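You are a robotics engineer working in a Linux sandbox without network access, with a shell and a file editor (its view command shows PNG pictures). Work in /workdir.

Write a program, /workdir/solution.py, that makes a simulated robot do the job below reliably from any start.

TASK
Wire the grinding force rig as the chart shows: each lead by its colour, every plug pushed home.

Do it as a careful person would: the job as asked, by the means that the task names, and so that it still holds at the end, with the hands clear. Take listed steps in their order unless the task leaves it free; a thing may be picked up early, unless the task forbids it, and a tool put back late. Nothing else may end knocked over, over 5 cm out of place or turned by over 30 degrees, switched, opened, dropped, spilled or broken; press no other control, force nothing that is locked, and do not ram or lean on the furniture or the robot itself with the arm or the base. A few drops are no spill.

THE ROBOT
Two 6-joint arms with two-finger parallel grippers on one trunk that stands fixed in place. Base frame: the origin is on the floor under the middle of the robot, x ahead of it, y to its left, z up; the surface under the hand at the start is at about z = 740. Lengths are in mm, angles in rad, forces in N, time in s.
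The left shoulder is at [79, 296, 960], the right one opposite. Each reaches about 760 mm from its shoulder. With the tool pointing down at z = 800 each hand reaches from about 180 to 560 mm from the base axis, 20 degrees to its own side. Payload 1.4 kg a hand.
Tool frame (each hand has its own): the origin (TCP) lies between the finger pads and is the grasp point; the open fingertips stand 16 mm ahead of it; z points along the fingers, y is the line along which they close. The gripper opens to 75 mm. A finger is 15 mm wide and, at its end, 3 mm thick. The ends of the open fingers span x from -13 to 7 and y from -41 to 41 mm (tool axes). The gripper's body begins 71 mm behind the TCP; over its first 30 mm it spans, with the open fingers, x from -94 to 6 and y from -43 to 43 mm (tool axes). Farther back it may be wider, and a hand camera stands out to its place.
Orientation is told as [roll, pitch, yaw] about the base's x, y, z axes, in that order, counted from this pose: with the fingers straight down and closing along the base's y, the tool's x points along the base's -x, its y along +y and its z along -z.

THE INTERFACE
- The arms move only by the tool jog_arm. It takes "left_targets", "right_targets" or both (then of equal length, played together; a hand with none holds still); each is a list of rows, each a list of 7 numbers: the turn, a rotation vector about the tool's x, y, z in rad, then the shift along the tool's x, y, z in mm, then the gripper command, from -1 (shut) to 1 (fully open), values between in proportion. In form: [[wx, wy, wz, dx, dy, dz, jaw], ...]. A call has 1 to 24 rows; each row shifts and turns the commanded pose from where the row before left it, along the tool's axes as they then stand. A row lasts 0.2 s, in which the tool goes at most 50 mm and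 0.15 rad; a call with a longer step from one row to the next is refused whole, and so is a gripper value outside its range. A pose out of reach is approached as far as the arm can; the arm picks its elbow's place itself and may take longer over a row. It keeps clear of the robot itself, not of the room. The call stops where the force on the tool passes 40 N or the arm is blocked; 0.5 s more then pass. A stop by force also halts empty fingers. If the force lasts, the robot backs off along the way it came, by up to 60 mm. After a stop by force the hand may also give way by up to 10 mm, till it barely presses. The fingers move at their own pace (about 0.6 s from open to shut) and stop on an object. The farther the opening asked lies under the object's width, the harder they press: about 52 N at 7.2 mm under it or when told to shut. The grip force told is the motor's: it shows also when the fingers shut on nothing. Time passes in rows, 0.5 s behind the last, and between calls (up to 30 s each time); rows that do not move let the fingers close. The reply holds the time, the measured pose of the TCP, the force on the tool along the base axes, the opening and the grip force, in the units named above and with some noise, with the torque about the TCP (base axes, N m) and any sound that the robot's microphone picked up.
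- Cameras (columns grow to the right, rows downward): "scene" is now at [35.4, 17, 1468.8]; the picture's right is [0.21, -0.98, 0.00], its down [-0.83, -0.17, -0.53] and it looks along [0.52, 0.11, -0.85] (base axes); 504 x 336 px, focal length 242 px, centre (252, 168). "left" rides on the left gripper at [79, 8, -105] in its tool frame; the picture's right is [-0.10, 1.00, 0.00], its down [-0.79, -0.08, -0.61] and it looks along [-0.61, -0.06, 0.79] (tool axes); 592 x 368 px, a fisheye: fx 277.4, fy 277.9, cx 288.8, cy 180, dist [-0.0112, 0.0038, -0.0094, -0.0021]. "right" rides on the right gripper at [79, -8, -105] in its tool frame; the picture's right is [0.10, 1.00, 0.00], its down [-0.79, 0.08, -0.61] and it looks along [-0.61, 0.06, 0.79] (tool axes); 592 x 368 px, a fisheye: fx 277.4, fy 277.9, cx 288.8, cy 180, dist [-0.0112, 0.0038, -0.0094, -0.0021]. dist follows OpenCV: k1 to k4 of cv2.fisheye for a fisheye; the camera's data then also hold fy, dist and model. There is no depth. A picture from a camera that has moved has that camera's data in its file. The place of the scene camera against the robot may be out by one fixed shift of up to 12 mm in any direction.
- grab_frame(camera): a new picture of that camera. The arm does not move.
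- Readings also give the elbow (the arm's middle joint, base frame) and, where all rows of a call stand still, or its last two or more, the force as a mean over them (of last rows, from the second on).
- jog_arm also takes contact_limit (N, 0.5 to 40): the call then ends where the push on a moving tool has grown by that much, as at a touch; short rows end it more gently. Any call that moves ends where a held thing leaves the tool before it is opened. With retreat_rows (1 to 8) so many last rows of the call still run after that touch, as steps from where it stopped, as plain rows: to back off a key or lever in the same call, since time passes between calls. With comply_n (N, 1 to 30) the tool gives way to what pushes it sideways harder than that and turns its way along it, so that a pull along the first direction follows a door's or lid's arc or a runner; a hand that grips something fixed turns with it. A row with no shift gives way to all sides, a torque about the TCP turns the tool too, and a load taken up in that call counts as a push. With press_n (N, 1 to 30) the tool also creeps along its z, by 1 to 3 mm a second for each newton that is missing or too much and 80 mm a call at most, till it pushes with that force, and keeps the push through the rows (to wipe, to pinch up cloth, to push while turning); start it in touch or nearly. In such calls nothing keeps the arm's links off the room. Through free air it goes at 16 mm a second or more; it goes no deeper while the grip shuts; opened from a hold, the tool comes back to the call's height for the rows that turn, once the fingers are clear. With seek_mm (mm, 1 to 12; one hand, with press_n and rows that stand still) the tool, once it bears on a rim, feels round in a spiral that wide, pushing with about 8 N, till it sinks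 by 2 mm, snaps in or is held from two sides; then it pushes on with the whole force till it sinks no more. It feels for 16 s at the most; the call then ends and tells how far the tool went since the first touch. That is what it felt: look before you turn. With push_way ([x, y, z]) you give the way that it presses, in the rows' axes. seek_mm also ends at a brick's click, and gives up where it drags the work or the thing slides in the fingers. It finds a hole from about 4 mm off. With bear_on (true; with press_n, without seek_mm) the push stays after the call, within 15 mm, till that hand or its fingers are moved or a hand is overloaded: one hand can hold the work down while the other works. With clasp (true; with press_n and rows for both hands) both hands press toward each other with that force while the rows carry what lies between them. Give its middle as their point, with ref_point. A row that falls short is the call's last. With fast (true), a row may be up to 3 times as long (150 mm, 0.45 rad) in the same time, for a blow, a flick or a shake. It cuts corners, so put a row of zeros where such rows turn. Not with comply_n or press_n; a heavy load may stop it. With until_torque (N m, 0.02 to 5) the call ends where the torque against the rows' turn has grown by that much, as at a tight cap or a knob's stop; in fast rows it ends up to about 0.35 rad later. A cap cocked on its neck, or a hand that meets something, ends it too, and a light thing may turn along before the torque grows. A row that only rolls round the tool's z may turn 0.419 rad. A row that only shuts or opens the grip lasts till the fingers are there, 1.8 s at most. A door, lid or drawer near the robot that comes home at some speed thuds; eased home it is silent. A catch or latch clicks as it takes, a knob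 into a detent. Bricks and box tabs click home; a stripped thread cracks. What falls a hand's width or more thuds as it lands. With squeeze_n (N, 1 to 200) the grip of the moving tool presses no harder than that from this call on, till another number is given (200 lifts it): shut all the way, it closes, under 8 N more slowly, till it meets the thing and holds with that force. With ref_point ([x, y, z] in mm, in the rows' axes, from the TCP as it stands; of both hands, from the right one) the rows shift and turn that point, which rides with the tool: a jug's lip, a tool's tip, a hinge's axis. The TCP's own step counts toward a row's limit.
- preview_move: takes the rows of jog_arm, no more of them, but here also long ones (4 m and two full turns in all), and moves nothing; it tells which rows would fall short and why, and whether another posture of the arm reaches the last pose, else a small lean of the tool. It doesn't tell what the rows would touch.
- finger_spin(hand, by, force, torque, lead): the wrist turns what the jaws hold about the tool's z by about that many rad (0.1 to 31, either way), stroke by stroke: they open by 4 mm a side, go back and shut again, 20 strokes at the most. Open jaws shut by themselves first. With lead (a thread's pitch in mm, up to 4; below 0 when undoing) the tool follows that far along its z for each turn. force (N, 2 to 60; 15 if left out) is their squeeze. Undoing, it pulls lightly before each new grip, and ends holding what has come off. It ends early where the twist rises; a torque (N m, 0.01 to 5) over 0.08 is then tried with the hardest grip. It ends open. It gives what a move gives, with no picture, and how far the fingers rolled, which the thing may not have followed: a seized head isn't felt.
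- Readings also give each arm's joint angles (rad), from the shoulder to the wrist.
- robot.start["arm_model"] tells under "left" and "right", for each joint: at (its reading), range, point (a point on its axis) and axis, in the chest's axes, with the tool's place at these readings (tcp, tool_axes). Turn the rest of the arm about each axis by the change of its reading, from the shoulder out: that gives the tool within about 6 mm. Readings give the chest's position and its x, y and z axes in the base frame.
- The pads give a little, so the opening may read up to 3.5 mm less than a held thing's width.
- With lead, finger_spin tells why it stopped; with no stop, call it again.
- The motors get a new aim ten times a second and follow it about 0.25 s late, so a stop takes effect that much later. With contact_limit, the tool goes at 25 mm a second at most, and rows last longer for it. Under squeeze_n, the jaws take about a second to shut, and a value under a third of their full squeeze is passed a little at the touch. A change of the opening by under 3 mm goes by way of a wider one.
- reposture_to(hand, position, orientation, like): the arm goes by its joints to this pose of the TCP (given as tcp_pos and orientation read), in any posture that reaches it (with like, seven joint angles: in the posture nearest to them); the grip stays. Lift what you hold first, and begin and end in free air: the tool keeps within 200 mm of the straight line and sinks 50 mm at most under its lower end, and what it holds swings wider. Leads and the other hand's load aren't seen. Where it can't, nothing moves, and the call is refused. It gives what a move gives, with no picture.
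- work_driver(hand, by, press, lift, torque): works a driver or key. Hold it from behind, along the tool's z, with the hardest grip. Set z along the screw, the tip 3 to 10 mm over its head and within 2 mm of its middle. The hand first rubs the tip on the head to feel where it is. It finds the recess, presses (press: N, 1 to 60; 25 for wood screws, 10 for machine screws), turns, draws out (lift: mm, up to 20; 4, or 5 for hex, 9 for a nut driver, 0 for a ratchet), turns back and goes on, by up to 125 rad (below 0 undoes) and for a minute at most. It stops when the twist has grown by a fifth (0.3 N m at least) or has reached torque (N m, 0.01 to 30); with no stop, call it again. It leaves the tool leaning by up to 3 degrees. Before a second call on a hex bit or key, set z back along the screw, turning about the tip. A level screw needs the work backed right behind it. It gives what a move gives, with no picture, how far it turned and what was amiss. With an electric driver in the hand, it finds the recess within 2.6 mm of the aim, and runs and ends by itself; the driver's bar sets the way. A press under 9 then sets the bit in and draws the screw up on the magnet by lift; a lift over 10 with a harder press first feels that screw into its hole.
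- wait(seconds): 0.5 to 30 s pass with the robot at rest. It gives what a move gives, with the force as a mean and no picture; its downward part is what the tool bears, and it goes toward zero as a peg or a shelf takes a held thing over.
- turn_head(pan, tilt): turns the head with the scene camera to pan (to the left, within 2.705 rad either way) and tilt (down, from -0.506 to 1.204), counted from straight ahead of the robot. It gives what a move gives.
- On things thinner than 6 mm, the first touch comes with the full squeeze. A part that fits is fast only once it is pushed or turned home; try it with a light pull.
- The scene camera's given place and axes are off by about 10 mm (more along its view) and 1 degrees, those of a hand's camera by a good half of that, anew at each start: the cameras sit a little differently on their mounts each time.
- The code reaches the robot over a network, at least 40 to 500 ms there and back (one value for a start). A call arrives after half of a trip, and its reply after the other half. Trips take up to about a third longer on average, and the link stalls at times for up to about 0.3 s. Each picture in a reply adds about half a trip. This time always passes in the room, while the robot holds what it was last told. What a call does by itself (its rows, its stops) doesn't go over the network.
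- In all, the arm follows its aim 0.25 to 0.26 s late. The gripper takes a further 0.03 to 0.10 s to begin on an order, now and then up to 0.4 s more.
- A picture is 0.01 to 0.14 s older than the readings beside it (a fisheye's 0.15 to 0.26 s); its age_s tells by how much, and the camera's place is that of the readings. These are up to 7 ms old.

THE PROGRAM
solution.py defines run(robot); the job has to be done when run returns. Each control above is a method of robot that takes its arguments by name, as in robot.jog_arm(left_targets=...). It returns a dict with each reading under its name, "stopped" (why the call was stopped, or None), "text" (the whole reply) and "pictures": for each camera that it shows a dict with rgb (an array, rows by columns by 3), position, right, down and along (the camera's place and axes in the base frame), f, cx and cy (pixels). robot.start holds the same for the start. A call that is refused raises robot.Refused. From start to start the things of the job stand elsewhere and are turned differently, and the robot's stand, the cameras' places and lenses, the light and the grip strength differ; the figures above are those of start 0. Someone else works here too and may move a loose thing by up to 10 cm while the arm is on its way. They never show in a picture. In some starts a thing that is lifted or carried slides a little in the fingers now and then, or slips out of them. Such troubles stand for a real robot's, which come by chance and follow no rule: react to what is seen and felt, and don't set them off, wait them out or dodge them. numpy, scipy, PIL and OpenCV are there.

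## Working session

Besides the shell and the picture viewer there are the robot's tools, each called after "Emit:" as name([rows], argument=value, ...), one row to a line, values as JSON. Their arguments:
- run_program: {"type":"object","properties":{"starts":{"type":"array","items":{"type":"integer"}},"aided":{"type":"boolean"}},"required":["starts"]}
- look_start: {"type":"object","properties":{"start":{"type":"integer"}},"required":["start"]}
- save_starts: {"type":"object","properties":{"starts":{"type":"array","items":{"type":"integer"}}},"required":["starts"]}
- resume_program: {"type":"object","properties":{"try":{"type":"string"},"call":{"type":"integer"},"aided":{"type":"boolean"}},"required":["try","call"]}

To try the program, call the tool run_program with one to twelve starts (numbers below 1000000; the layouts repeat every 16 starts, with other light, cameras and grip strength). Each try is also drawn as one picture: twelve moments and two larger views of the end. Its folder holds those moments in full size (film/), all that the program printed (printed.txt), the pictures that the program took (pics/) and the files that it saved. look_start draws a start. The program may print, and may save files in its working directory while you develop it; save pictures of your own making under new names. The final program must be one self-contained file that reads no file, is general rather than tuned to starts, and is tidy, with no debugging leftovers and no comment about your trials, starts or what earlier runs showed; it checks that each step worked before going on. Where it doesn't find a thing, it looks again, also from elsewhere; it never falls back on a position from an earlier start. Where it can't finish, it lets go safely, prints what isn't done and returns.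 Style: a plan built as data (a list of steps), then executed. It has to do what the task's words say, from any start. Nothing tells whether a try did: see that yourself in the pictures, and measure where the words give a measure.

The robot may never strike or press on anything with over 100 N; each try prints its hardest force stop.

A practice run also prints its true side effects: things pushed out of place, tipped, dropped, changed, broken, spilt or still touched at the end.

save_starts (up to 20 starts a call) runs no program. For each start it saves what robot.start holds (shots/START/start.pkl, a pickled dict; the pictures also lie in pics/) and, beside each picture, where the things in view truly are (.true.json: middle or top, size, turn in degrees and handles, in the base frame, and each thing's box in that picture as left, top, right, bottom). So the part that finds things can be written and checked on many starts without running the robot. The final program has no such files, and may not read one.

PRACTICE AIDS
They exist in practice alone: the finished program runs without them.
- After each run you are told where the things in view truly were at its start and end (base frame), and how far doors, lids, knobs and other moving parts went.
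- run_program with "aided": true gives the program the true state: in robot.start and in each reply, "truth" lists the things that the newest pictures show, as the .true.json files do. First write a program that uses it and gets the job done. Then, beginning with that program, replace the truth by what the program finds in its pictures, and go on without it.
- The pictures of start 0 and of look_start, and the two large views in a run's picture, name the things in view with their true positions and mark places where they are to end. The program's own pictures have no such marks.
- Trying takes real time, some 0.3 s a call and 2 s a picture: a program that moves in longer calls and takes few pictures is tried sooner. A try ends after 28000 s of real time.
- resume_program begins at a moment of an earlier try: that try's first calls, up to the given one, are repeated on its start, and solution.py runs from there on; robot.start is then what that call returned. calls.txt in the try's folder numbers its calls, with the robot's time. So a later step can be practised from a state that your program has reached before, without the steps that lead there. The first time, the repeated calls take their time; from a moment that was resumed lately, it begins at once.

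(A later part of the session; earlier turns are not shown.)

```bash
cd /workdir; cat t_h7.py; diff -r src src_v5
```

```text
from t_h4 import *
import io,contextlib
ims=[];S=[]
for seq in data:
    h=h0=Hold(*seq['hold']); hs=[];d=0
    for k in range(min(3,len(seq['pics']))):
        v=mk(seq,k)
        with contextlib.redirect_stdout(io.StringIO()) as o: h=h.as_seen(v)
        S.append(float(o.getvalue().split()[-1])); h0=est(h0,v,old)[0]; hs.append((v,h)); d=np.linalg.norm(h.tip-h0.tip)
    if d>1.8 or (len(hs)==3 and np.linalg.norm(hs[1][1].tip-hs[2][1].tip)>2.2):
      for k,(v,h) in enumerate(hs):
        pl,ax=v.arm.m
        im=cv2.resize(np.clip(v.rgb*1.3,0,255).astype(np.uint8),None,fx=4,fy=4,interpolation=cv2.INTER_CUBIC)
        upv=attitude(0,h.pitch)[2]; an=np.linspace(-1,1,7)
        for al,rad,aa in((15,6,an),(-15,7,np.r_[an,an+np.pi])):
            P=h.centre+al*h.axis+rad*(np.cos(aa)[:,None]*upv+np.sin(aa)[:,None]*[0,1,0])
            for p in v.lens((P-pl)@ax): cv2.circle(im,tuple(np.round(p*4+1.5).astype(int)),1,(255,0,255),-1)
        c=np.round(v.lens((h.centre-pl)@ax)*4).astype(int)
        im=np.ascontiguousarray(im[c[1]-115:c[1]+115,c[0]-80:c[0]+80][::-1,::-1]); ims.append(txt(im,f'{seq["run"][9:]} {seq["pics"][k][0]} p{h.pitch:.2f} d{d:.1f}'))
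print(np.sort(S)[:4],len(ims)); sheet(ims,9)
diff -r src/p5_leads.py src_v5/p5_leads.py
6d5
< PITCH = 0.65  # swung this far forward, the fingers bring a plug home without meeting the panel
240c239
<         """The hold that this picture shows: from the top of the barrel's front rim and from its rear rim."""
---
>         """The hold that this picture shows: from the top of the barrel's front rim and the bottom of its rear rim."""
252,258c251,257
<         top, beside_cable = np.linspace(-0.85, 0.85, 13), np.pi + np.outer([-1, 1], np.linspace(0.3, 1.1, 8)).ravel()
<         pitches = self.pitch - np.arctan2(shifts[:, None] - shifts, 2 * BARREL_HALF)
<         scores = (edge(BARREL_HALF, BARREL_RADIUS, top)[:, None] - 20 * (pitches - PITCH) ** 2
<                   + edge(-BARREL_HALF, BARREL_RADIUS + 1, top) + edge(-BARREL_HALF, BARREL_RADIUS + 1, beside_cable))
<         front, rear = np.unravel_index(scores.argmax(), scores.shape)
<         print('   hold', shifts[front], shifts[rear], round(scores.max(), 2)) #D
<         if scores.max() < 0.45:
---
>         sector = np.linspace(0.3, 1.1, 8)
>         scores = (edge(BARREL_HALF, BARREL_RADIUS, np.linspace(-0.9, 0.9, 13))[:, None]
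>                   + edge(-BARREL_HALF, BARREL_RADIUS + 1, np.pi + np.r_[-sector, sector])
>                   - 0.012 * (shifts[:, None] - shifts) ** 2)
>         front, rear = shifts[list(np.unravel_index(scores.argmax(), scores.shape))]
>         print('   hold', front, rear, round(scores.max(), 2)) #D
>         if scores.max() < 0.22:
260c259
<         return Hold(self.centre + (shifts[front] + shifts[rear]) / 2 * upward, pitches[front, rear])
---
>         return Hold(self.centre + (front + rear) / 2 * upward, self.pitch - np.arctan2(front - rear, 2 * BARREL_HALF))
diff -r src/p6_job.py src_v5/p6_job.py
5a6
> PITCH = 0.65                            # swung this far, the fingers bring a plug home without meeting the panel
```

```bash
cd /workdir; cat src/p0_head.py src/p1_arm.py
```

```text
"""Wire the grinding force rig as its chart shows.

Lengths are in mm, angles in rad, forces in N, all in the robot's base frame.
"""
from collections import namedtuple
from contextlib import suppress
from itertools import combinations, product

import cv2
import numpy as np
from scipy.optimize import least_squares, minimize
from scipy.spatial.transform import Rotation

UP = np.array([0.0, 0.0, 1.0])
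TABLE = 740.0

# The chart: each lead's two sockets, the left one first.
CHART = {
    "red": (("force plate", "X"), ("amplifier", "B")),
    "green": (("force plate", "Y"), ("amplifier", "C")),
    "blue": (("force plate", "Z"), ("amplifier", "A")),
    "white": (("amplifier", "OUT"), ("logger", "FORCE")),
    "yellow": (("logger", "HEAT"), ("heat probe", "OUT")),
}

# The rig from left to right: box size, and each socket's place to the right of the front's middle.
Box = namedtuple("Box", "width depth height sockets")
RIG = {
    "force plate": Box(170, 110, 99, {"X": -45, "Y": 0, "Z": 45}),
    "amplifier": Box(220, 180, 85, {"A": -80, "B": -35, "C": 10, "OUT": 80}),
    "logger": Box(150, 120, 85, {"FORCE": -35, "HEAT": 35}),
    "heat probe": Box(90, 90, 70, {"OUT": 0}),
}
SOCKET_Z = TABLE + 40
DEVICES_OF = {"left": ("force plate", "amplifier"), "right": ("heat probe", "logger", "amplifier")}


class Trouble(Exception):
    """A step did not work."""


# ---------------------------------------------------------------- geometry

def unit(v):
    return v / (np.linalg.norm(v, axis=-1, keepdims=True) + 1e-12)


def wrap(angle):
    return (angle + np.pi) % (2 * np.pi) - np.pi


def heading(yaw):
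    return np.array([np.cos(yaw), np.sin(yaw), 0.0])


def rightward(yaw):
    return heading(yaw - np.pi / 2)


def bearing(v):
    return np.arctan2(v[..., 1], v[..., 0])


def apart(a, b):
    """Distance seen from above."""
    return np.linalg.norm(a[..., :2] - b[..., :2], axis=-1)


def turn(rotvec):
    return Rotation.from_rotvec(rotvec).as_matrix()


def turn_between(a, b):
    """Rotation vector, in the base frame, that takes orientation a to b."""
    return Rotation.from_matrix(b @ a.T).as_rotvec()


FINGERS_DOWN = np.diag([-1.0, 1.0, -1.0])


def attitude(yaw, pitch=0.0, roll=0.0):
    """Tool axes: fingers swung forward by pitch, rolled about the heading, facing yaw."""
    return Rotation.from_euler("yxz", [-pitch, roll, yaw]).as_matrix() @ FINGERS_DOWN


# ---------------------------------------------------------------- arms

# Sections of a finger along the tool's z: (z, x of its front edge, thickness); its rear edge is at x = 5.5.
FINGER = ((16, -4.5, 2.5), (-4, -32, 5.9), (-45, -62, 32))
JOINTS, ELBOW = [0, 1, 3, 4, 5, 6], 2
TRUNK = np.array([215.0, 440.0, 875.0])  # the robot's own block reaches up to this x, |y| and z
STIFFNESS = np.array([80.0, 80.0, 80.0, 10.0, 10.0, 10.0])  # N m / rad
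# What the readings leave out, with usual values and their spread: each joint's offset, sag (rad / N m)
# and backlash; the camera's shift and turn on its mount; the arm's height.
OFFSET, SAG, BACKLASH = slice(0, 6), slice(6, 12), slice(12, 18)
MOUNT_SHIFT, MOUNT_TURN, HEIGHT = slice(18, 21), slice(21, 24), 24
ERROR_USUAL = np.r_[np.zeros(6), 0.05 / STIFFNESS, np.array([1.5, 0.4, 0.4, 1.2, 1.2, 1.3]) / 1000, np.zeros(6), 4.8]
ERROR_SPREAD = np.r_[np.repeat([0.01, 0.05], 3), 0.015 / STIFFNESS, np.full(6, 0.0006), np.repeat([6, 0.012], 3), 1.5]


class Chain:
    """Kinematics of one arm; forward() also takes stacks of joint vectors."""

    def __init__(self, start, side):
        model, chest = start["arm_model"][side], np.array(start["chest position"])
        self.home = np.array(model["at"])[JOINTS]
        self.limits = np.array(model["range"])[JOINTS]
        self.limits[ELBOW] = 0.74, 2.86  # stretched farther, the arm sways; folded farther, it nears its own shoulder
        self.points = np.array(model["point"])[JOINTS] + chest
        self.axes = unit(np.array(model["axis"])[JOINTS])
        self.cross = np.array([np.cross(np.eye(3), axis) for axis in self.axes])
        self.tcp = np.array(model["tcp"]) + chest
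        self.tool = Rotation.from_matrix(np.array(model["tool_axes"]).T).as_matrix()

    def forward(self, q):
        """TCP, tool axes, and each joint's axis and point."""
        angle = (q - self.home)[..., None, None]
        turns = np.eye(3) + np.sin(angle) * self.cross + (1 - np.cos(angle)) * (self.cross @ self.cross)
        rot = np.broadcast_to(np.eye(3), turns.shape[:-3] + (3, 3))
        shift, axes, points = 0.0, [], []
        for j in range(6):
            axes.append(rot @ self.axes[j])
            points.append(rot @ self.points[j] + shift)
            rot = rot @ turns[..., j, :, :]
            shift = points[-1] - rot @ self.points[j]
        return rot @ self.tcp + shift, rot @ self.tool, np.stack(axes, -2), np.stack(points, -2)

    def weight_torque(self, q):
        """Rough torque (N m) of the links' weight on each joint."""
        tcp, rot, axes, points = self.forward(q)
        masses = [(1, 1.0, points[..., 2, :]), (2, 1.0, points[..., 3, :]),
                  (5, 1.0, tcp + rot @ np.array([-40.0, 0.0, -120.0]))]
        torque = 0.0
        for last_joint, kg, centre in masses:
            moment = np.cross(centre[..., None, :] - points, -0.00981 * kg * UP)
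            torque = torque + (moment * axes).sum(-1) * (np.arange(6) <= last_joint)
        return torque

    def inverse(self, p, rot, q):
        """Joints near q for this pose, and how far (mm) they miss it."""
        weight = np.repeat([1.0, 200.0], 3)
        for _ in range(40):
            at, now, axes, points = self.forward(q)
            error = np.r_[p - at, turn_between(now, rot)] * weight
            if np.linalg.norm(error) < 0.005:
                break
            jac = np.hstack([np.cross(axes, at - points), axes]).T * weight[:, None]
            step = np.linalg.solve(jac.T @ jac + 10 * np.eye(6), jac.T @ error)
            q = np.clip(q + step * min(1.0, 0.4 / (abs(step).max() + 1e-9)), *self.limits.T)
        return q, np.linalg.norm(error)


class Arm:
    """One arm, moved in true coordinates by way of its calibrated errors."""

    def __init__(self, robot, side):
        self.robot, self.side = robot, side
        self.chain = Chain(robot.start, side)
        self.sign = 1 if side == "left" else -1
        # Joint offsets turn the hand, but hardly shift it in the middle of its workspace.
        self.middle = np.array([420.0, self.sign * 280, 820])
        self.middle_q = self.chain.inverse(self.middle, FINGERS_DOWN, self.chain.home)[0]
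        self.errors = ERROR_USUAL.copy()
        self.opening = 75.0
        self.snapped = self.cut_short = False
        self.q, self.slack = self.chain.home, np.zeros(6)
        self.take_reply(robot.start)
        self.command = self.reading
        picture = robot.start["pictures"][side]
        p, rot = self.reading
        self.mount = rot.T @ (picture["position"] - p), rot.T @ camera_axes(picture)

    def take_reply(self, reply):
        self.reply = reply
        rot = Rotation.from_euler("xyz", reply[self.side + "_orientation"]).as_matrix() @ FINGERS_DOWN
        self.reading = np.array(reply[self.side + "_tcp_pos"]), rot
        self.pass_through(self.chain.inverse(*self.reading, np.array(reply[self.side + "_joint angles"])[JOINTS])[0])
        self.width, self.force = reply[self.side + "_width"], np.array(reply[self.side + "_force"])

    def pass_through(self, q):
        """Note that the motors have turned to q, and which way their backlash is taken up (-1 to 1)."""
        self.slack = np.clip(self.slack + (q - self.q) / 0.0015, -1, 1)
        self.q = q

    def bend(self, q, slack, errors):
        return errors[OFFSET] + errors[SAG] * self.chain.weight_torque(q) - errors[BACKLASH] * slack

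    def shift(self, errors):
        return self.middle - self.chain.forward(self.middle_q + errors[OFFSET])[0] + errors[HEIGHT] * UP

    def tool_pose(self, q, slack, errors):
        p, rot = self.chain.forward(q + self.bend(q, slack, errors))[:2]
        return p + self.shift(errors), rot

    def camera_mount(self, errors):
        return self.mount[0] + errors[MOUNT_SHIFT], self.mount[1] @ turn(errors[MOUNT_TURN])

    def camera_pose(self, q, slack, errors):
        p, rot = self.tool_pose(q, slack, errors)
        place, axes = self.camera_mount(errors)
        return p + rot @ place, rot @ axes

    @property
    def pose(self):
        return self.tool_pose(self.q, self.slack, self.errors)

    def where(self, point):
        p, rot = self.pose
        return p + rot @ point

    def solve(self, p, rot, slack=0.0, exact=True):
        """Joint readings at which the tool truly has this pose (or nearly, if not exact); None if out of reach."""
        bent, miss = self.chain.inverse(p - self.shift(self.errors), rot, self.chain.home)
        q = bent
        for _ in range(3):
            q = bent - self.bend(q, slack, self.errors)
        within = np.clip(q, *(self.chain.limits + [0.06, -0.06]).T)
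        reached = miss + 100 * abs(q - within).max() < (0.5 if exact else 15)
        return within if reached and not self.meets_trunk(*self.chain.forward(within)[:2]) else None

    def meets_trunk(self, p, rot, margin=0.0):
        return any((abs(point) < TRUNK + margin).all() for point in (p, p + rot @ self.mount[0]))

    def aim(self, p, rot, slack=0.0, exact=True):
        q = self.solve(p, rot, slack, exact)
        if q is None:
            raise Trouble(f"the {self.side} arm does not reach {np.round(p)}")
        return q

    def lead_for(self, q, force, point):
        """How far the soft joints' aim has to lead for a force at a point of the tool."""
        p, rot, axes, points = self.chain.forward(q)
        return np.cross(axes, p + rot @ point - points) @ force / 1000 / STIFFNESS

    def play(self, poses, step=48.0):
        """Go straight through poses of the motors' own frame; return why the call stopped, if it did."""
        rows, (p0, rot0) = [], self.command
        jaw = float(np.clip(self.opening / 37.5 - 1, -1, 1))
        for p, rot in poses:
            spin = turn_between(rot0, rot)
            count = int(max(np.linalg.norm(p - p0) / step, np.linalg.norm(spin) / 0.14)) + 1
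            for k in range(count):
                axes = turn(spin * k / count) @ rot0
                rows.append([*map(float, spin @ axes / count), *map(float, (p - p0) @ axes / count), jaw])
            p0, rot0 = p, rot
        for first in range(0, len(rows), 24):
            self.take_reply(self.robot.jog_arm(**{self.side + "_targets": rows[first:first + 24]}))
            self.snapped |= "snap" in self.reply["text"]
            self.cut_short |= "out of reach" in self.reply["text"]
            for l in self.reply["text"].split("\n"): #D
                if "heard" in l or "stopped" in l or "reach" in l: print("      !", self.robot.n, l) #D
            if self.reply["stopped"]:
                self.command = self.reading
                return self.reply["stopped"]
        self.command = p0, rot0
        return None

    def trace(self, targets, step=48.0):
        """Aim the motors at one joint target after the other."""
        return self.play([self.chain.forward(q)[:2] for q in targets], step)

    def go(self, *poses, rest=1, step=35.0):
        targets = [self.aim(*pose, exact=False) for pose in poses]
        for q in targets[:-1]:
            self.pass_through(q)
        if self.trace(targets + targets[-1:] * rest, step):
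            raise Trouble(f"the {self.side} arm was stopped: {self.reply['stopped']}")

    def creep(self, point, goal, way, gaps, last=np.inf):
        """Bring a point of the tool toward a goal in short straight steps, each mending the last one's error.

        Returns how far the point is then short of its last aim, and how far aside of it.
        """
        for last, gap in zip([last, *gaps], gaps):
            error = goal - gap * way - self.where(point)
            ahead = error @ way
            step = min(ahead, last - gap + 1) * way + 0.85 * (error - ahead * way)
            if self.play([(self.command[0] + step * min(1.0, 25 / np.linalg.norm(step)), self.command[1])]):
                raise Trouble(f"the {self.side} arm was stopped: {self.reply['stopped']}")
        error = goal - gaps[-1] * way - self.where(point)
        return error @ way, np.linalg.norm(np.cross(error, way))

    @property
    def astray(self):
        """Whether the hand is far from its command: it is held back, or the robot has cut a move short."""
        (p, rot), (at, now) = self.command, self.reading
        return np.linalg.norm(p - at) > 20 or np.linalg.norm(turn_between(now, rot)) > 0.1

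    def start_afresh(self):
        """In free air: give the arm a command outright, a little above where it is, to count on from."""
        self.cut_short = False
        p, rot = self.reading[0] + 15 * UP, self.reading[1]
        self.take_reply(self.robot.reposture_to(
            hand=self.side, position=p.tolist(), like=self.reply[self.side + "_joint angles"],
            orientation=Rotation.from_matrix(rot @ FINGERS_DOWN).as_euler("xyz").tolist()))
        self.command = self.reading if self.reply["stopped"] else (p, rot)

    def set_opening(self, opening):
        """Open or shut the fingers; a stop by force halts them, so they are told again."""
        self.opening = opening
        for _ in range(3):
            if not self.play([self.command] * 2):
                break

    def look(self):
        picture = self.robot.grab_frame(camera=self.side)["pictures"][self.side]
        print('      lag', np.round(self.command[0] - self.reading[0], 1), np.round(turn_between(self.reading[1], self.command[1]), 3)) #D
        rot = camera_axes(picture) @ self.mount[1].T
        q = self.chain.inverse(picture["position"] - rot @ self.mount[0], rot, self.q)[0]
        return View(picture, self, q, self.slack)
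```

```bash
cd /workdir; sed -n 1,350p src/p6_job.py
```

```text
# ---------------------------------------------------------------- the job

FINGERTIP = np.array([5.5, 0.0, 16.0])  # the fingers' rear corner, which is lowest when they are swung forward
PLUG_WIDTH = 11.8                       # the opening read with a barrel in the fingers
EMPTY_WIDTH = 0.7                       # and the most that is read with nothing in them
DEPTH_HOME = 10.0                       # how deep the pin goes
PUSHES = (6, 8.5, 10.5, 12)             # a harder push would slide the device
ROCKING = ((0, 0), (1, 0), (0, 1), (-1, 0), (0, -1), (1, 0), (0, 0), (0, 0))

Grasp = namedtuple("Grasp", "yaw pitch roll opening")
Pinch = namedtuple("Pinch", "cost spot yaw reach grasp")
Step = namedtuple("Step", "action arguments tries")


def grasp_pose(spot, grasp, height=0.0):
    """The hand's pose with its fingertips this far over the bench, on either side of a spot."""
    rot = attitude(grasp.yaw, grasp.pitch, grasp.roll)
    upward = attitude(grasp.yaw, 0, grasp.roll) @ -UP
    lowest = TABLE + height + (grasp.opening / 2 + 2) * abs(np.sin(grasp.roll))
    corner = spot - 6.5 * heading(grasp.yaw) + upward * (lowest - spot[2]) / upward[2]
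    return corner - rot @ FINGERTIP, rot


def side_for(sockets):
    return next(side for side, devices in DEVICES_OF.items() if all(device in devices for device, _ in sockets))


class Job:
    """The steps of the plan, and what they know of the bench."""

    def __init__(self, robot):
        self.robot = robot
        self.arms = {side: Arm(robot, side) for side in DEVICES_OF}
        self.rig = Rig()
        self.loose = {colour: [] for colour in CHART}
        self.lengths = dict.fromkeys(CHART, SHORTEST_LEAD)
        self.misses = dict.fromkeys(CHART, 0)
        self.gripped = []
        self.parked, self.surveyed, self.doubtful, self.pinned = set(), set(), set(), set()

    def free_sockets(self, colour):
        return [socket for socket in CHART[colour] if socket not in self.rig.plugged]

    # ------------------------------------------------------------ getting about

    def clearance(self, poses, opening, hold=None):
        points = hand_points(opening)
        if hold:
            points = np.vstack([points, hold.tip, cylinder(hold.centre, hold.axis, BARREL_RADIUS, -15, 15)[::5]])
        return self.rig.distance(np.array([p + points @ rot.T for p, rot in poses])).min()

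    def travel(self, arm, goal, hold=None, rest=1, low=False):
        """Go to a pose by the lowest way that keeps clear of the rig; over the cables, unless told to stay low."""
        laden = arm.opening == 0
        if arm.cut_short and not laden:
            arm.start_afresh()
        start = arm.pose
        opening = max(arm.opening, arm.width)
        needed = min(15.0, self.clearance([start, goal], opening, hold) - 3)
        ways = [(0, 815), (40, 815), (0, 850), (40, 850)] + [(80, 830), (0, 930), (80, 930)] * (not laden)
        if low or apart(start[0], goal[0]) < 60 or min(start[0][2], goal[0][2]) > 815:
            ways.insert(0, (0, 0))
        best = None
        for back, height in ways:
            way = [(np.array([p[0] - back, p[1], max(p[2], height)]), rot) for p, rot in (start, goal)] + [goal]
            between = [(p0 + (p1 - p0) * k, turn(turn_between(rot0, rot1) * k) @ rot0)
                       for (p0, rot0), (p1, rot1) in zip([start] + way, way) for k in np.linspace(0.1, 1, 10)]
            room = self.clearance(between, opening, hold)
            better = (best is None or room > best[0]) and not any(arm.meets_trunk(*pose, -6) for pose in between[10:])
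            if better and all(arm.solve(*pose, exact=False) is not None for pose in between[9::5]):
                best = room, way
                if room >= needed:
                    break
        if best is None or best[0] < min(needed, 3):
            raise Trouble(f"no clear way for the {arm.side} arm")
        way = [pose for pose, last in zip(best[1], [start] + best[1])
               if pose is goal or np.linalg.norm(pose[0] - last[0]) + 99 * np.linalg.norm(pose[1] - last[1]) > 4]
        arm.go(*way, rest=rest, step=15 if low else 25 if laden else 40)
        if not laden and arm.astray:
            print('   ASTRAY', arm.command[0] - arm.reading[0], goal[0], self.robot.n, file=self.robot.out) #D
            arm.start_afresh()
            raise Trouble(f"the {arm.side} arm did not get to {np.round(goal[0])}")

    def park(self, side):
        arm = self.arms[side]
        if side not in self.parked:
            self.travel(arm, (np.array([200.0, arm.sign * 560, 1000]), attitude(arm.sign * 0.9, 0.3)), rest=0)
            self.parked.add(side)

    def use(self, side):
        """An arm to work with, the other being out of its way."""
        self.park("left" if side == "right" else "right")
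        self.parked.discard(side)
        return self.arms[side]

    def put_down(self, arm, spot, grasp, height=45, low=False):
        self.travel(arm, grasp_pose(spot, grasp, height), rest=0, low=low)
        arm.go(grasp_pose(spot, grasp, 3), step=12)
        arm.set_opening(grasp.opening + 4)
        arm.go(grasp_pose(spot, grasp, 50), rest=0, step=15)

    def let_go(self, arm):
        """If the hand is shut, put what it holds back where it lay, and open it."""
        try:
            if arm.opening == 0 and arm.width > EMPTY_WIDTH:
                self.put_down(arm, *self.gripped[-1])
        finally:
            if arm.opening == 0:
                arm.set_opening(26.0)

    # ------------------------------------------------------------ looking at the rig

    def look_at(self, arm, device, swing, rise, pitch, roll=0.0):
        """A picture of a device's front, from swing to its left and from rise above; None if out of reach."""
        middle, yaw = on_front(self.rig.poses[device], 0.0), self.rig.poses[device][2] / 2
        rot = attitude(yaw + 1.25 * swing, pitch, roll)
        arm.opening = 75.0
        for distance in (250, 290, 340):
            camera = middle + distance * (np.sin(rise) * UP - np.cos(rise) * heading(yaw + swing))
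            pose = camera - rot @ arm.mount[0], rot
            if arm.solve(*pose) is not None and self.clearance([pose], 75) > 30:
                self.travel(arm, pose)
                return arm.look()
        return None

    def scan(self, arm):
        """Pictures of the row of devices from well above, one after the other."""
        arm.opening = 75.0
        for x, y, z in (360, 350, 930), (360, 100, 930), (400, 230, 910), (400, 0, 920), (400, 450, 910), (300, 230, 940):
            self.travel(arm, (np.array([x, arm.sign * y, z], float), attitude(0, 0.6)))
            yield arm.look()

    def survey(self, side):
        """Find this arm's devices and calibrate the arm on their sockets."""
        arm, rig, devices, views = self.use(side), self.rig, DEVICES_OF[side], []

        def calibrate():
            sightings = [seen for view in views for seen in rig.sightings(view) if seen.device in rig.poses]
            if not sightings:
                raise Trouble("no socket is to be seen")
            others = {device: pose for device, pose in rig.poses.items() if device not in devices and self.surveyed}
            misfit = rig.calibrate(arm, sightings, find_fingertips(views), sorted({seen.device for seen in sightings}))
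            rig.poses.update(others)
            return sightings, misfit

        for view in self.scan(arm):
            views.append(view)
            for seen in rig.sightings(view):
                if seen.device not in rig.poses:
                    rig.place_roughly(seen)
            if len(views) > 1 and set(devices) <= set(rig.poses):
                break
        else:
            raise Trouble("not found: " + ", ".join(sorted(set(devices) - set(rig.poses))))
        for device in devices:
            calibrate()
            for angles in ((0.65, 0.55, 0.45, -0.25), (0, 0.36, 0.75, 0), (-0.65, 0.5, 0.6, 0.25))[::-arm.sign]:
                views += filter(None, [self.look_at(arm, device, *angles)])
        sightings, misfit = calibrate()
        print(side, len(views), len(sightings), np.round(np.sort(misfit)[[len(misfit)//2,-3,-2,-1]], 2), rig.poses) #D
        self.robot.extra.append((side, arm.errors.copy(), {k: v.copy() for k, v in rig.poses.items()})) #D
        if np.median(misfit) > 1.0:
            raise Trouble(f"the {side} arm's pictures do not agree")
        if "heat probe" in devices:
            probe = [seen for seen in sightings if seen.device == "heat probe"]
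            rig.face(sorted(probe, key=lambda seen: apart(seen.view.place, rig.poses["heat probe"]))[:4])
        self.doubtful |= {seen.device for seen, off in zip(sightings, misfit) if off > 5 and seen.device in devices}
        self.surveyed.add(side)

    def relocate(self, arm, device):
        """Find a device again that may have been moved: from near by, else from above first."""
        rig, before = self.rig, self.rig.poses[device]
        free = sum((device, label) not in rig.plugged for label in RIG[device].sockets)
        print('   relocate', device) #D

        def whole(views):
            return (seen for view in views if view for seen in rig.sightings(view)
                    if seen.device == device and len(seen.offsets) == free)

        def close_looks():
            return list(whole(self.look_at(arm, device, swing, 0.55, 0.55) for swing in (0.45, 0, -0.45)))

        if free:
            sightings = close_looks()
            first = next(whole(self.scan(arm)), None) if len(sightings) < 2 else None
            if first:
                rig.place_roughly(first)
                sightings = close_looks()
            if len(sightings) > 1:
                rig.follow(sightings, (30.0, 30.0, 0.2))
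            if len(sightings) < 2 or max(map(rig.misplaced, sightings)) > 6:
                rig.poses[device] = before
                raise Trouble(f"the {device} is not found again")
            if free == 1:
                rig.face(sightings)
        print('   moved', rig.poses[device] - before) #D
        self.doubtful.discard(device)

    def inspect(self, side):
        """Check that each plug on this arm's side still sits in its socket."""
        arm = self.use(side)
        for device in DEVICES_OF[side]:
            unseen = [socket for socket, colour in self.rig.plugged.items()
                      if socket[0] == device and side_for(CHART[colour]) == side]
            for angles in ((0, 0.7, 0.2), (0.4, 0.6, 0.35), (-0.4, 0.6, 0.35)):
                view = self.look_at(arm, device, *angles) if unseen else None
                if view:
                    unseen = [socket for socket in unseen
                              if not seated(view, *self.rig.socket(socket), self.rig.plugged[socket])]
            for socket in unseen:
                print('   UNSEATED', socket) #D
                del self.rig.plugged[socket]
                self.doubtful.add(device)

    # ------------------------------------------------------------ looking at the leads

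    def plugs_on(self, bench, colour):
        """The plugs in view that may be a lead's loose ends."""
        if not self.free_sockets(colour):
            return []
        anchor = self.anchor(colour)
        return [plug for plug in bench.plugs(colour) if anchor is None or apart(plug.centre, anchor) < LONGEST_LEAD]

    def look_down(self, arm, spot, height=225):
        """Look at the bench round a spot from above, and note the plugs there."""
        arm.opening = 75.0
        outward = bearing(spot - arm.chain.points[0])
        for nearer, share, higher, pitch in product((0, 50, 100, 170), (0.4, 0.9), (0, 40, 80), (0.1, 0.3, 0.5)):
            rot = attitude(share * outward, pitch)
            camera = spot - nearer * heading(outward)
            camera += (height + higher) * (UP - heading(share * outward) / np.tan(1.28 - pitch))
            pose = camera - rot @ arm.mount[0], rot
            if self.clearance([pose], 75) > 20 and arm.solve(*pose) is not None:
                self.travel(arm, pose)
                break
        else:
            raise Trouble(f"the {arm.side} arm cannot look at {np.round(spot)}")
        view = arm.look()
        self.doubtful |= {seen.device for seen in self.rig.sightings(view)
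                          if seen.device in DEVICES_OF[arm.side] and self.rig.misplaced(seen) > 10}
        bench = Bench(view, self.rig, spot, 260.0, 1.2)
        for colour, known in self.loose.items():
            found = self.plugs_on(bench, colour)
            plugs = sorted(found + [plug for plug in known if not bench.shows(plug.centre)], key=lambda plug: -plug.score)
            self.loose[colour] = [plug for k, plug in enumerate(plugs)
                                  if all(apart(plug.centre, other.centre) > 30 for other in plugs[:k])]
        return bench

    def search(self, side):
        """Look over this arm's side of the bench for the leads."""
        arm = self.use(side)
        for y in (20, 250, 470):
            self.look_down(arm, np.array([340.0, arm.sign * y, LYING_Z]), 250)
        for colour, plugs in self.loose.items():
            if len(plugs) > 1:
                self.lengths[colour] = np.clip(apart(plugs[0].centre, plugs[1].centre), SHORTEST_LEAD, LONGEST_LEAD)
        print({c: [(p.centre[:2].round().tolist(), round(np.degrees(p.yaw)), round(float(p.score), 2)) for p in l] for c, l in self.loose.items()}) #D

    def forget(self, colour, gone):
        self.loose[colour] = [plug for plug in self.loose[colour] if apart(plug.centre, gone.centre) > 30]

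    def anchor(self, colour):
        """Where a lead's cable leaves its plugged end, if it has one."""
        for socket in CHART[colour]:
            if socket in self.rig.plugged:
                point, yaw = self.rig.socket(socket)
                return point - 40 * heading(yaw)
        return None

    def find(self, arm, colour):
        """Look from place to place for a loose end of a lead; a hidden plug is guessed from its cable."""
        middle, courses = np.mean([self.rig.socket(socket)[0] for socket in CHART[colour]], 0), []
        for x, aside in ((380, 0), (380, -200), (380, 200), (470, -120), (470, 120), (280, 0), (380, -400), (380, 400)):
            bench = self.look_down(arm, np.array([x, np.clip(middle[1] + aside, -560, 560), LYING_Z]), 250)
            if self.loose[colour]:
                return
            courses += bench.courses(colour)
        if not courses:
            raise Trouble(f"the {colour} lead is not found")
        course, anchor = max(courses, key=len), self.anchor(colour)
        course = max((course, course[::-1]), key=lambda way: apart(way[-1], middle if anchor is None else anchor))
        yaw = bearing(course[-1] - course[-4])
        self.loose[colour] = [Plug(course[-1] + BOOT_END * heading(yaw), yaw, 0.0)]

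    def examine(self, arm, colour, guess):
        """A close look at a plug: the bench round it, and the plug as it lies now.

        That is None if it is gone, and has a score of 0 if the cable ends there but no plug shows.
        """
        for _ in range(3):
            self.forget(colour, guess)
            bench = self.look_down(arm, guess.centre)
            near = [plug for plug in self.plugs_on(bench, colour) if apart(plug.centre, guess.centre) < 160]
            if not near:
                break
            plug = min(near, key=lambda plug: apart(plug.centre, guess.centre) - 150 * min(plug.score, 0.7))
            if apart(plug.centre, guess.centre) < 70 and bench.shows(plug.centre) or apart(plug.centre, guess.centre) < 15:
                return bench, plug
            guess = plug
        self.forget(colour, guess)
        onward = bench.cable(colour, guess.centre - BOOT_END * heading(guess.yaw), guess.yaw)
        return bench, guess._replace(score=0.0) if len(bench.tail(colour, guess)) > 8 > len(onward) - 2 else None

    def check_free(self, colour):
        """Look whether a device stands on a lead. Pulling at it would drag the device along, so it is left alone."""
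        rig, plugs = self.rig, self.loose[colour][:2]
        line = np.linspace(plugs[0].centre, plugs[1].centre, 60) if len(plugs) == 2 else None
        if line is None or rig.distance(line).min() > 5:
            return
        nearest = line[rig.distance(line).argmin()]
        device, end = min(product(rig.poses, (-1, 1)), key=lambda corner: apart(rig.corner(*corner)[0], nearest))
        corner, along, back = rig.corner(device, end)
        if self.look_down(self.use(side_for(CHART[colour])), corner).runs_under(colour, corner, along, back):
            print(f"The {device} stands on the {colour} lead, which has to be freed by hand.")
            print('PINNED', colour, device, file=self.robot.out) #D
            self.pinned.add(colour)

    # ------------------------------------------------------------ taking and shifting

    def fits(self, arm, spot, grasp, room=4.0):
        poses = [grasp_pose(spot, grasp, height) for height in (0, 38)]
        return self.clearance(poses, grasp.opening) > room and all(arm.solve(*pose) is not None for pose in poses)

    def choose_grasp(self, arm, bench, colour, plug, patient):
        """A grasp from which the plug can go straight into its socket, or None."""
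        print('   clutter', [bench.clutter(colour, plug.centre, plug.yaw, o, 7, 24) for o in (26, 23, 20)], bench.headroom(colour, bench.tail(colour, plug)[:7]).min(), plug.covered) #D
        if plug.score == 0 or patient and bench.headroom(colour, bench.tail(colour, plug)[:7]).min() < 3:
            return None
        for opening in (26, 23, 20):
            if bench.clutter(colour, plug.centre, plug.yaw, opening, 7, 24) <= (8 if patient else 60):
                for room, roll in product((9, 5), (0, 0.12, -0.12, 0.22, -0.22)):
                    if self.fits(arm, plug.centre, Grasp(plug.yaw, PITCH, roll, opening), room):
                        return Grasp(plug.yaw, PITCH, roll, opening)
        return None

    def close_on(self, arm, spot, grasp, width):
        """Set the fingertips down on the bench on either side of a spot and shut them on a thing this wide.

        A rolled hand stands on one finger, so it is set down again when they are nearly shut.
        """
        down = attitude(grasp.yaw, 0, grasp.roll) @ UP
        self.gripped.append((spot, grasp))
        arm.go(grasp_pose(spot, grasp, 27), rest=0)

        def lower(opening, *steps):
            p, rot = grasp_pose(spot, grasp._replace(opening=opening))
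            return arm.creep(FINGERTIP, p + rot @ FINGERTIP, down, *steps)[0]
```

```bash
cd /workdir; sed -n 350,700p src/p6_job.py
```

```text
        lower(grasp.opening, (20, 14, 8))
        in_air = arm.force
        for opening, gaps in [(grasp.opening, (4, 1))] + [(width + 5, (1,))] * bool(grasp.roll):
            if opening != arm.opening:
                arm.set_opening(opening)
            for gap in (*gaps, -2, -4.5, -7):
                short = lower(opening, (gap,), gap + 3)
                if short > (1.2 if gap < 0 else 3.5) or (in_air - arm.force) @ down > 9:
                    break
            print('   down', 0, 0, round(short + gap, 1), gap, arm.force, arm.command[0] - arm.reading[0], in_air[2]) #D
            if short + gap > 9:
                arm.go(grasp_pose(spot, grasp, 38), rest=0)
                raise Trouble("the fingers do not get down to the bench")
        arm.set_opening(0.0)

    def take(self, arm, colour, plug, grasp):
        """Pick a plug up by its barrel and return how it sits in the fingers."""
        arm.opening = grasp.opening
        self.travel(arm, grasp_pose(plug.centre, grasp, 38))
        near = Bench(arm.look(), self.rig, plug.centre, 90.0, 0.7).fit_plug(colour, plug.centre, plug.yaw)
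        shift, turned = near.centre - plug.centre, wrap(near.yaw - plug.yaw)
        along, aside = shift @ heading(plug.yaw), shift @ rightward(plug.yaw)
        print('   near', round(along, 1), round(aside, 1), round(np.degrees(turned), 1), near.score) #D
        if near.score < 0.35 or abs(along) > 16 or abs(aside) > 8 or abs(turned) > 0.2:
            # The hand's own shadow can hide a plug, so a second look from above is believed.
            if self.misses[colour] == 1:
                raise Trouble(f"the {colour} plug is not seen where it was")
            along = aside = turned = 0.0
        spot = plug.centre + 0.15 * along * heading(plug.yaw) + aside * rightward(plug.yaw)
        grasp = grasp._replace(yaw=plug.yaw + turned / 2)
        self.close_on(arm, spot, grasp, PLUG_WIDTH)
        p, rot = arm.pose
        level = unit(rot.T @ heading(grasp.yaw) * [1, 0, 1])
        centre = spot + ((p + rot @ FINGERTIP)[2] + 0.5 - TABLE) * UP * (grasp.roll == 0)
        hold = Hold(rot.T @ (centre - p) * [1, 0, 1], np.arctan2(level[2], -level[0]))
        self.check_grip(arm, colour)
        arm.go(grasp_pose(spot, grasp, 40), step=10)
        self.check_grip(arm, colour)
        self.robot.extra.append(('hold', len(self.robot.log), colour, tuple(hold), arm.width)) #D
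        return hold.as_seen(arm.look())

    def check_grip(self, arm, colour):
        if abs(arm.width - PLUG_WIDTH) > 1.5:
            raise Trouble(f"the fingers do not hold the {colour} plug's barrel (opening {arm.width} mm)")

    def pinches(self, arm, bench, colour, plug):
        """The ways to pinch a lead's end, by its barrel or its cable; best near the plug but past hanging leads."""
        course = bench.tail(colour, plug)[:int(min(self.lengths[colour] - 130, 190) / 6)]
        crossed = bench.headroom(colour, course) < 3
        parts = [(0, plug.centre, plug.yaw, (26, 22), 7, 24)] if plug.score > 0 else []
        parts += [(k, course[k], bearing(course[k - 2] - course[k + 2]), (28, 22, 16), 3, 14)
                  for k in range(4, len(course) - 2, 2)]
        for k, spot, yaw, openings, *size in parts:
            reach = BOOT_END + 6 * k if k else 0.0
            cost, opening = min((3 * bench.clutter(colour, spot, yaw, opening, *size) + 2 * (openings[0] - opening),
                                 opening) for opening in openings)
            cost += reach / 4 + 60 * crossed[k:].any() + 30 * sum(apart(spot, old) < 15 for old, _ in self.gripped[-4:])
            for about in (0, np.pi):
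                for room, roll, pitch in product((10, 5), (0, 0.15, -0.15, 0.3, -0.3, 0.45, -0.45), (0.0, 0.35, 0.65)):
                    grasp = Grasp(wrap(yaw + about), pitch, roll, opening)
                    if abs(grasp.yaw) < 2.9 and self.fits(arm, spot, grasp, room):
                        yield Pinch(cost + 70 * abs(roll) + 6 * (10 - room) + 20 * pitch, spot, yaw, reach, grasp)
                        break

    def places(self, bench, colour, plug, pinch):
        """Where the plug might be laid free, with the pinch's new spot and its turn; the best first."""
        anchor, steps = self.anchor(colour), np.arange(-210, 211, 15.0)
        targets = plane_grid(plug.centre, heading(0), rightward(0), steps, steps)
        room = bench.room(bench.others(colour) | ~bench.seen)
        own_room = bench.room(bench.beyond(colour, plug.centre, pinch.reach + 60))
        options = []
        for spin in np.linspace(-2.0, 2.0, 11):
            yaw = pinch.yaw + spin
            spots = targets - pinch.reach * heading(yaw)
            free, own = (np.min([bench.at(image, targets + along * heading(yaw)) for along in lengths], 0)
                         for image, lengths in ((room, np.linspace(-max(pinch.reach, 45), 20, 8)), (own_room, (-15, 20))))
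            distance = self.rig.distance(targets)
            cost = (apart(spots, pinch.spot) + 45 * abs(spin) + 3 * np.maximum(25 - own, 0)
                    + 5 * np.maximum(35 - free, 0) + 20 * np.maximum(17 - free, 0) + 1.5 * np.maximum(100 - distance, 0))
            allowed = ((np.minimum(targets[..., 0] - 25, spots[..., 0]) > FARTHEST_EDGE - 5)
                       & (distance > 55) & (apart(targets, plug.centre) + 60 * abs(spin) > 40))
            if pinch.reach:
                # A plug trails behind the pinch, the more so the more cable there is between them.
                askew = abs(wrap(bearing(plug.centre - spots) - yaw))
                cost += 60 * askew
                allowed &= (askew < 40 / pinch.reach) & (apart(spots, plug.centre) > 1.25 * pinch.reach)
            if anchor is not None:
                allowed &= apart(spots, anchor) < max(self.lengths[colour] - pinch.reach - 70, apart(pinch.spot, anchor))
                cost += 40 * np.maximum(abs(wrap(bearing(spots - anchor) - yaw)) - 0.8, 0) * (pinch.reach == 0)
            options += [(c, target, new, spin) for c, target, new in zip(cost[allowed], targets[allowed], spots[allowed])]
        return sorted(options, key=lambda option: option[0])

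    def plan_shift(self, arm, bench, wide, colour, plug):
        """The cheapest pinch and place after which the plug can be taken."""
        bench = max((bench, wide), key=lambda view: min(len(view.tail(colour, plug)), 24))
        ways = []
        for pinch in sorted(self.pinches(arm, bench, colour, plug), key=lambda pinch: pinch.cost)[:10]:
            for cost, target, new, spin in self.places(wide, colour, plug, pinch)[:400]:
                yaw, laid = wrap(pinch.yaw + spin), pinch.grasp._replace(yaw=pinch.grasp.yaw + spin)
                if ways and pinch.cost + cost / 4 > ways[-1][0]:
                    break
                if (abs(yaw) < 2.1 and self.fits(arm, new, laid, 10)
                        and self.fits(arm, target, Grasp(yaw, PITCH, 0, 26), 20)
                        and self.fits(arm, target, Grasp(yaw + 0.3 * np.sign(yaw), PITCH, 0, 26))):
                    ways.append((pinch.cost + cost / 4, pinch, new, laid, Plug(target, yaw, 0.5)))
                    break
        if not ways:
            raise Trouble(f"there is no way to lay the {colour} plug free")
        print('   SHIFT', colour, ways[-1], 'call', self.robot.n) #D
        return ways[-1][1:]

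    def shift(self, arm, bench, colour, plug):
        """Draw a lead's end out to where its plug can be taken."""
        wide = self.look_down(arm, np.array([min(plug.centre[0], 370.0), plug.centre[1], LYING_Z]), 300)
        pinch, new, laid, expected = self.plan_shift(arm, bench, wide, colour, plug)
        arm.opening = pinch.grasp.opening
        self.travel(arm, grasp_pose(pinch.spot, pinch.grasp, 45), rest=0)
        self.close_on(arm, pinch.spot, pinch.grasp, 5 if pinch.reach else PLUG_WIDTH)
        print('   width', arm.width) #D
        if arm.width < EMPTY_WIDTH:
            raise Trouble(f"the fingers missed the {colour} lead")
        height = 18 if wide.headroom(colour, np.linspace(pinch.spot, new, 30)).min() > 20 else 55
        arm.go(grasp_pose(pinch.spot, pinch.grasp, height), rest=0, step=12)
        arm.look() #D
        self.forget(colour, plug)
        self.loose[colour].insert(0, expected)
        self.put_down(arm, new, laid, height, low=True)

    # ------------------------------------------------------------ plugging in

    def sight_socket(self, arm, hold, socket, roll, gap):
        """Hold the plug this far before its socket and look between the fingers; return the ring's place and the hold."""
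        device, label = socket
        camera = arm.camera_mount(arm.errors)[0]
        for aside in (0, 4, -4):
            point, yaw = self.rig.socket(socket)
            ring = hold.tip + gap * hold.axis
            aside += camera[1] * (1 - np.linalg.norm(ring - camera) / np.linalg.norm(hold.centre - camera))
            goal = point - aside * attitude(yaw, hold.pitch, roll)[:, 1] - 4 * UP
            self.travel(arm, hold.pose(goal - (gap + 6) * heading(yaw), yaw, roll), hold, rest=0)
            arm.creep(hold.tip, goal, heading(yaw), (gap + 3, gap))
            self.check_grip(arm, self.colour_of(socket))
            view = arm.look()
            self.robot.extra.append(('aim', len(self.robot.log) - 1, socket, gap, point, yaw)) #D
            hold = hold.as_seen(view)
            pixel = ring_near(view, point, yaw, 7)
            print('   ring score', round(view.ring_score, 2)) #D
            sightings = [seen for seen in self.rig.sightings(view) if seen.device == device and self.rig.misplaced(seen) < 8]
            if pixel is not None:
                sightings.append(Sighting(view, device, np.array([RIG[device].sockets[label]], float), pixel[None]))
            if sightings:
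                self.rig.follow(sightings)
            if pixel is not None:
                point, yaw = self.rig.socket(socket)
                print('   ring', view.on_plane(pixel, point, heading(yaw)) - point, point - self.robot.extra[-1][4]) #D
                return view.on_plane(pixel, point, heading(yaw)), hold
        self.doubtful.add(device)
        raise Trouble(f"socket {label} of the {device} is not where it was")

    @staticmethod
    def colour_of(socket):
        return next(colour for colour, sockets in CHART.items() if socket in sockets)

    def push_home(self, arm, hold, point, yaw, roll):
        """Feed the pin in and rock the plug under a growing push; True once it is fast, else it is drawn out again."""
        inward = heading(yaw)

        def depth():
            return (arm.where(hold.tip) - point) @ inward

        def pushing(depth, force, swing=0.0, nod=0.0):
            q = arm.aim(*hold.pose(point + depth * inward, yaw + 0.07 * swing, roll, 0.06 * nod), arm.slack)
            return q + arm.lead_for(q, force * inward, hold.tip)

        def state(): #D
            d = arm.where(hold.tip) - point #D
            return np.array([d @ inward, d @ rightward(yaw), d[2]]), arm.width #D
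        short, aside = arm.creep(hold.tip, point, inward, (26, 17, 11, 7.5, 4.5))
        print('   before', *state()) #D
        if short > 5 or aside > 4:
            raise Trouble("something holds the plug back")
        arm.snapped = False
        arm.creep(hold.tip, point, inward, (2, -0.5, -3))
        print('   in', *state()) #D
        home = DEPTH_HOME
        for force in PUSHES:
            if arm.snapped or depth() > home + 8 or arm.width < PLUG_WIDTH - 1.5 or force > 9 and depth() < 3:
                break
            reached = min(depth() + 1, home)
            arm.trace([pushing(reached, force, *rock) for rock in ROCKING])
            if force == PUSHES[0]:
                home = np.clip(depth() + 4, DEPTH_HOME, DEPTH_HOME + 8)
            print('   push', force, *state()) #D
        reached = depth() - 2
        arm.trace([pushing(reached, force) for force in (5, 2, 0, 0)])
        print('   rest', *state()) #D
        if arm.snapped:
            return True
        arm.look() #D
        arm.trace([pushing(reached - 2 * k, -1, *rock) for k, rock in enumerate(ROCKING)])
        print('   out', *state()) #D
        if depth() > home - 3:
            arm.trace([pushing(depth(), 0)] * 2)
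            return True
        return False

    def plug_in(self, arm, hold, colour, socket):
        """Put the held plug into its socket, let go and see that it stays."""
        point, yaw = self.rig.socket(socket)
        roll = max((0, 0.15, -0.15, 0.3, -0.3), key=lambda roll: min(8, self.clearance(
            [hold.pose(point + depth * heading(yaw), yaw, roll) for depth in (-60, -25, 10)], 24)) - abs(roll))
        for gap in (80, 68, 56):
            if arm.solve(*hold.pose(point - (gap + 10) * heading(yaw), yaw, roll)) is not None:
                hold = self.sight_socket(arm, hold, socket, roll, gap)[1]
                break
        for aside, above in ((0, 0), (0, 0), (0, 1.8), (0, -1.8), (1.8, 0), (-1.8, 0)):
            point, hold = self.sight_socket(arm, hold, socket, roll, 42)
            yaw = self.rig.socket(socket)[1]
            if abs(hold.pitch - PITCH - 0.04) > 0.15:
                raise Trouble(f"the {colour} plug has turned in the fingers")
            if self.push_home(arm, hold, point + aside * rightward(yaw) + above * UP, yaw, roll):
                break
        else:
            raise Trouble(f"the {colour} plug does not go in")
        arm.set_opening(24.0)
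        p, rot = arm.pose
        arm.go((p + 25 * UP - 4 * heading(yaw), rot), (p + 55 * UP - 25 * heading(yaw), rot), step=15)
        self.robot.extra.append(('home', len(self.robot.log), socket, colour, point, yaw)) #D
        if not seated(arm.look(), point, yaw, colour):
            raise Trouble(f"the {colour} plug did not stay in")
        self.rig.plugged[socket] = colour

    def pairings(self, colour):
        """Each loose end with its socket; first the one whose move drags or, worse, pushes the other end least."""
        sockets = self.free_sockets(colour)
        plugs = sorted(self.loose[colour][:len(sockets)], key=lambda plug: -plug.centre[1])
        if len(plugs) == 1:
            return [(plugs[0], sockets[0 if np.sin(plugs[0].yaw) > 0 else -1])]

        def disturbance(end):
            point, yaw = self.rig.socket(sockets[end])
            span = apart(point - 120 * heading(yaw), plugs[1 - end].centre)
            return max(0.4 * (span - 0.9 * self.lengths[colour]), 0.7 * self.lengths[colour] - span)

        return [(plugs[end], sockets[end]) for end in sorted(range(len(plugs)), key=disturbance)]

    def connect(self, colour):
        """Plug in one more end of a lead, shifting it first if it cannot be taken as it lies."""
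        if not self.free_sockets(colour):
            return
        arm, shifts = self.use(side_for(CHART[colour])), 0
        for _ in range(6):
            for device in self.doubtful & set(DEVICES_OF[arm.side]):
                self.relocate(arm, device)
            if not self.loose[colour]:
                self.find(arm, colour)
            blocked = []
            for guess, socket in self.pairings(colour):
                bench, plug = self.examine(arm, colour, guess)
                if plug is None or self.doubtful & set(DEVICES_OF[arm.side]):
                    continue
                print(colour, socket, plug.centre, round(np.degrees(plug.yaw)), plug.score, 'call', self.robot.n, 'pic', len(self.robot.log) - 1) #D
                grasp = self.choose_grasp(arm, bench, colour, plug, patient=shifts < 3)
                if grasp and (shifts or self.misses[colour] % 3 < 2):
                    self.misses[colour] += 1
                    hold = self.take(arm, colour, plug, grasp)
                    self.plug_in(arm, hold, colour, socket)
                    self.drag(colour, plug, socket)
                    self.misses[colour] = 0
                    return
                blocked.append((bench, plug))
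            if blocked:
                bench, plug = blocked[(shifts + self.misses[colour]) % len(blocked)]
                shifts += 1
                self.shift(arm, bench, colour, plug)
        raise Trouble(f"no end of the {colour} lead can be taken")

    def drag(self, colour, taken, socket):
        """Forget a plug that has been taken, and guess where it will drag the lead's other end."""
        point, yaw = self.rig.socket(socket)
        held = (point - 110 * heading(yaw)) * [1, 1, 0] + LYING_Z * UP
        reach = 0.9 * self.lengths[colour]
        self.forget(colour, taken)
        self.loose[colour] = [plug._replace(centre=held + unit(plug.centre - held) * min(apart(plug.centre, held), reach))
                              for plug in self.loose[colour][:len(self.free_sockets(colour))]]

    # ------------------------------------------------------------ the plan

    def wiring_plan(self):
        """A step for each plug still loose.

        Leads near the devices go first, before other cables hang over them; those with a covered plug go last.
        """
        def rank(colour):
            plugs = self.loose[colour][:2]
            return any(plug.covered for plug in plugs), -np.mean([plug.centre[0] for plug in plugs] or [0])

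        colours = [colour for colour in CHART if side_for(CHART[colour]) in self.surveyed and colour not in self.pinned]
        return [Step(self.connect, (colour,), 4) for colour in sorted(colours, key=rank) for _ in self.free_sockets(colour)]

    def execute(self, plan):
        for action, arguments, tries in plan:
            for _ in range(tries):
                try:
                    action(*arguments)
                    break
                except (Trouble, self.robot.Refused) as trouble:
                    print(f"{action.__name__} {' '.join(arguments)}: {trouble}")
                    print('TROUBLE', action.__name__, arguments, trouble, file=self.robot.out) #D
                    for arm in self.arms.values():
                        with suppress(Trouble, self.robot.Refused):
                            self.let_go(arm)


def run(robot):
    job = Job(robot)
    job.execute([Step(action, (side,), 3) for side in DEVICES_OF for action in (job.survey, job.search)])
    job.execute([Step(job.check_free, (colour,), 2) for colour in CHART])
    for _ in range(3):
        plan = job.wiring_plan()
        if plan:
            job.execute(plan + [Step(job.inspect, (side,), 2) for side in sorted(job.surveyed)])
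    job.execute([Step(job.park, (side,), 3) for side in DEVICES_OF])
    for colour in CHART:
        for device, label in job.free_sockets(colour):
            print(f"Not done: the {colour} lead is not in socket {label} of the {device}.")
            print('NOT DONE', colour, device, label, file=robot.out) #D
```

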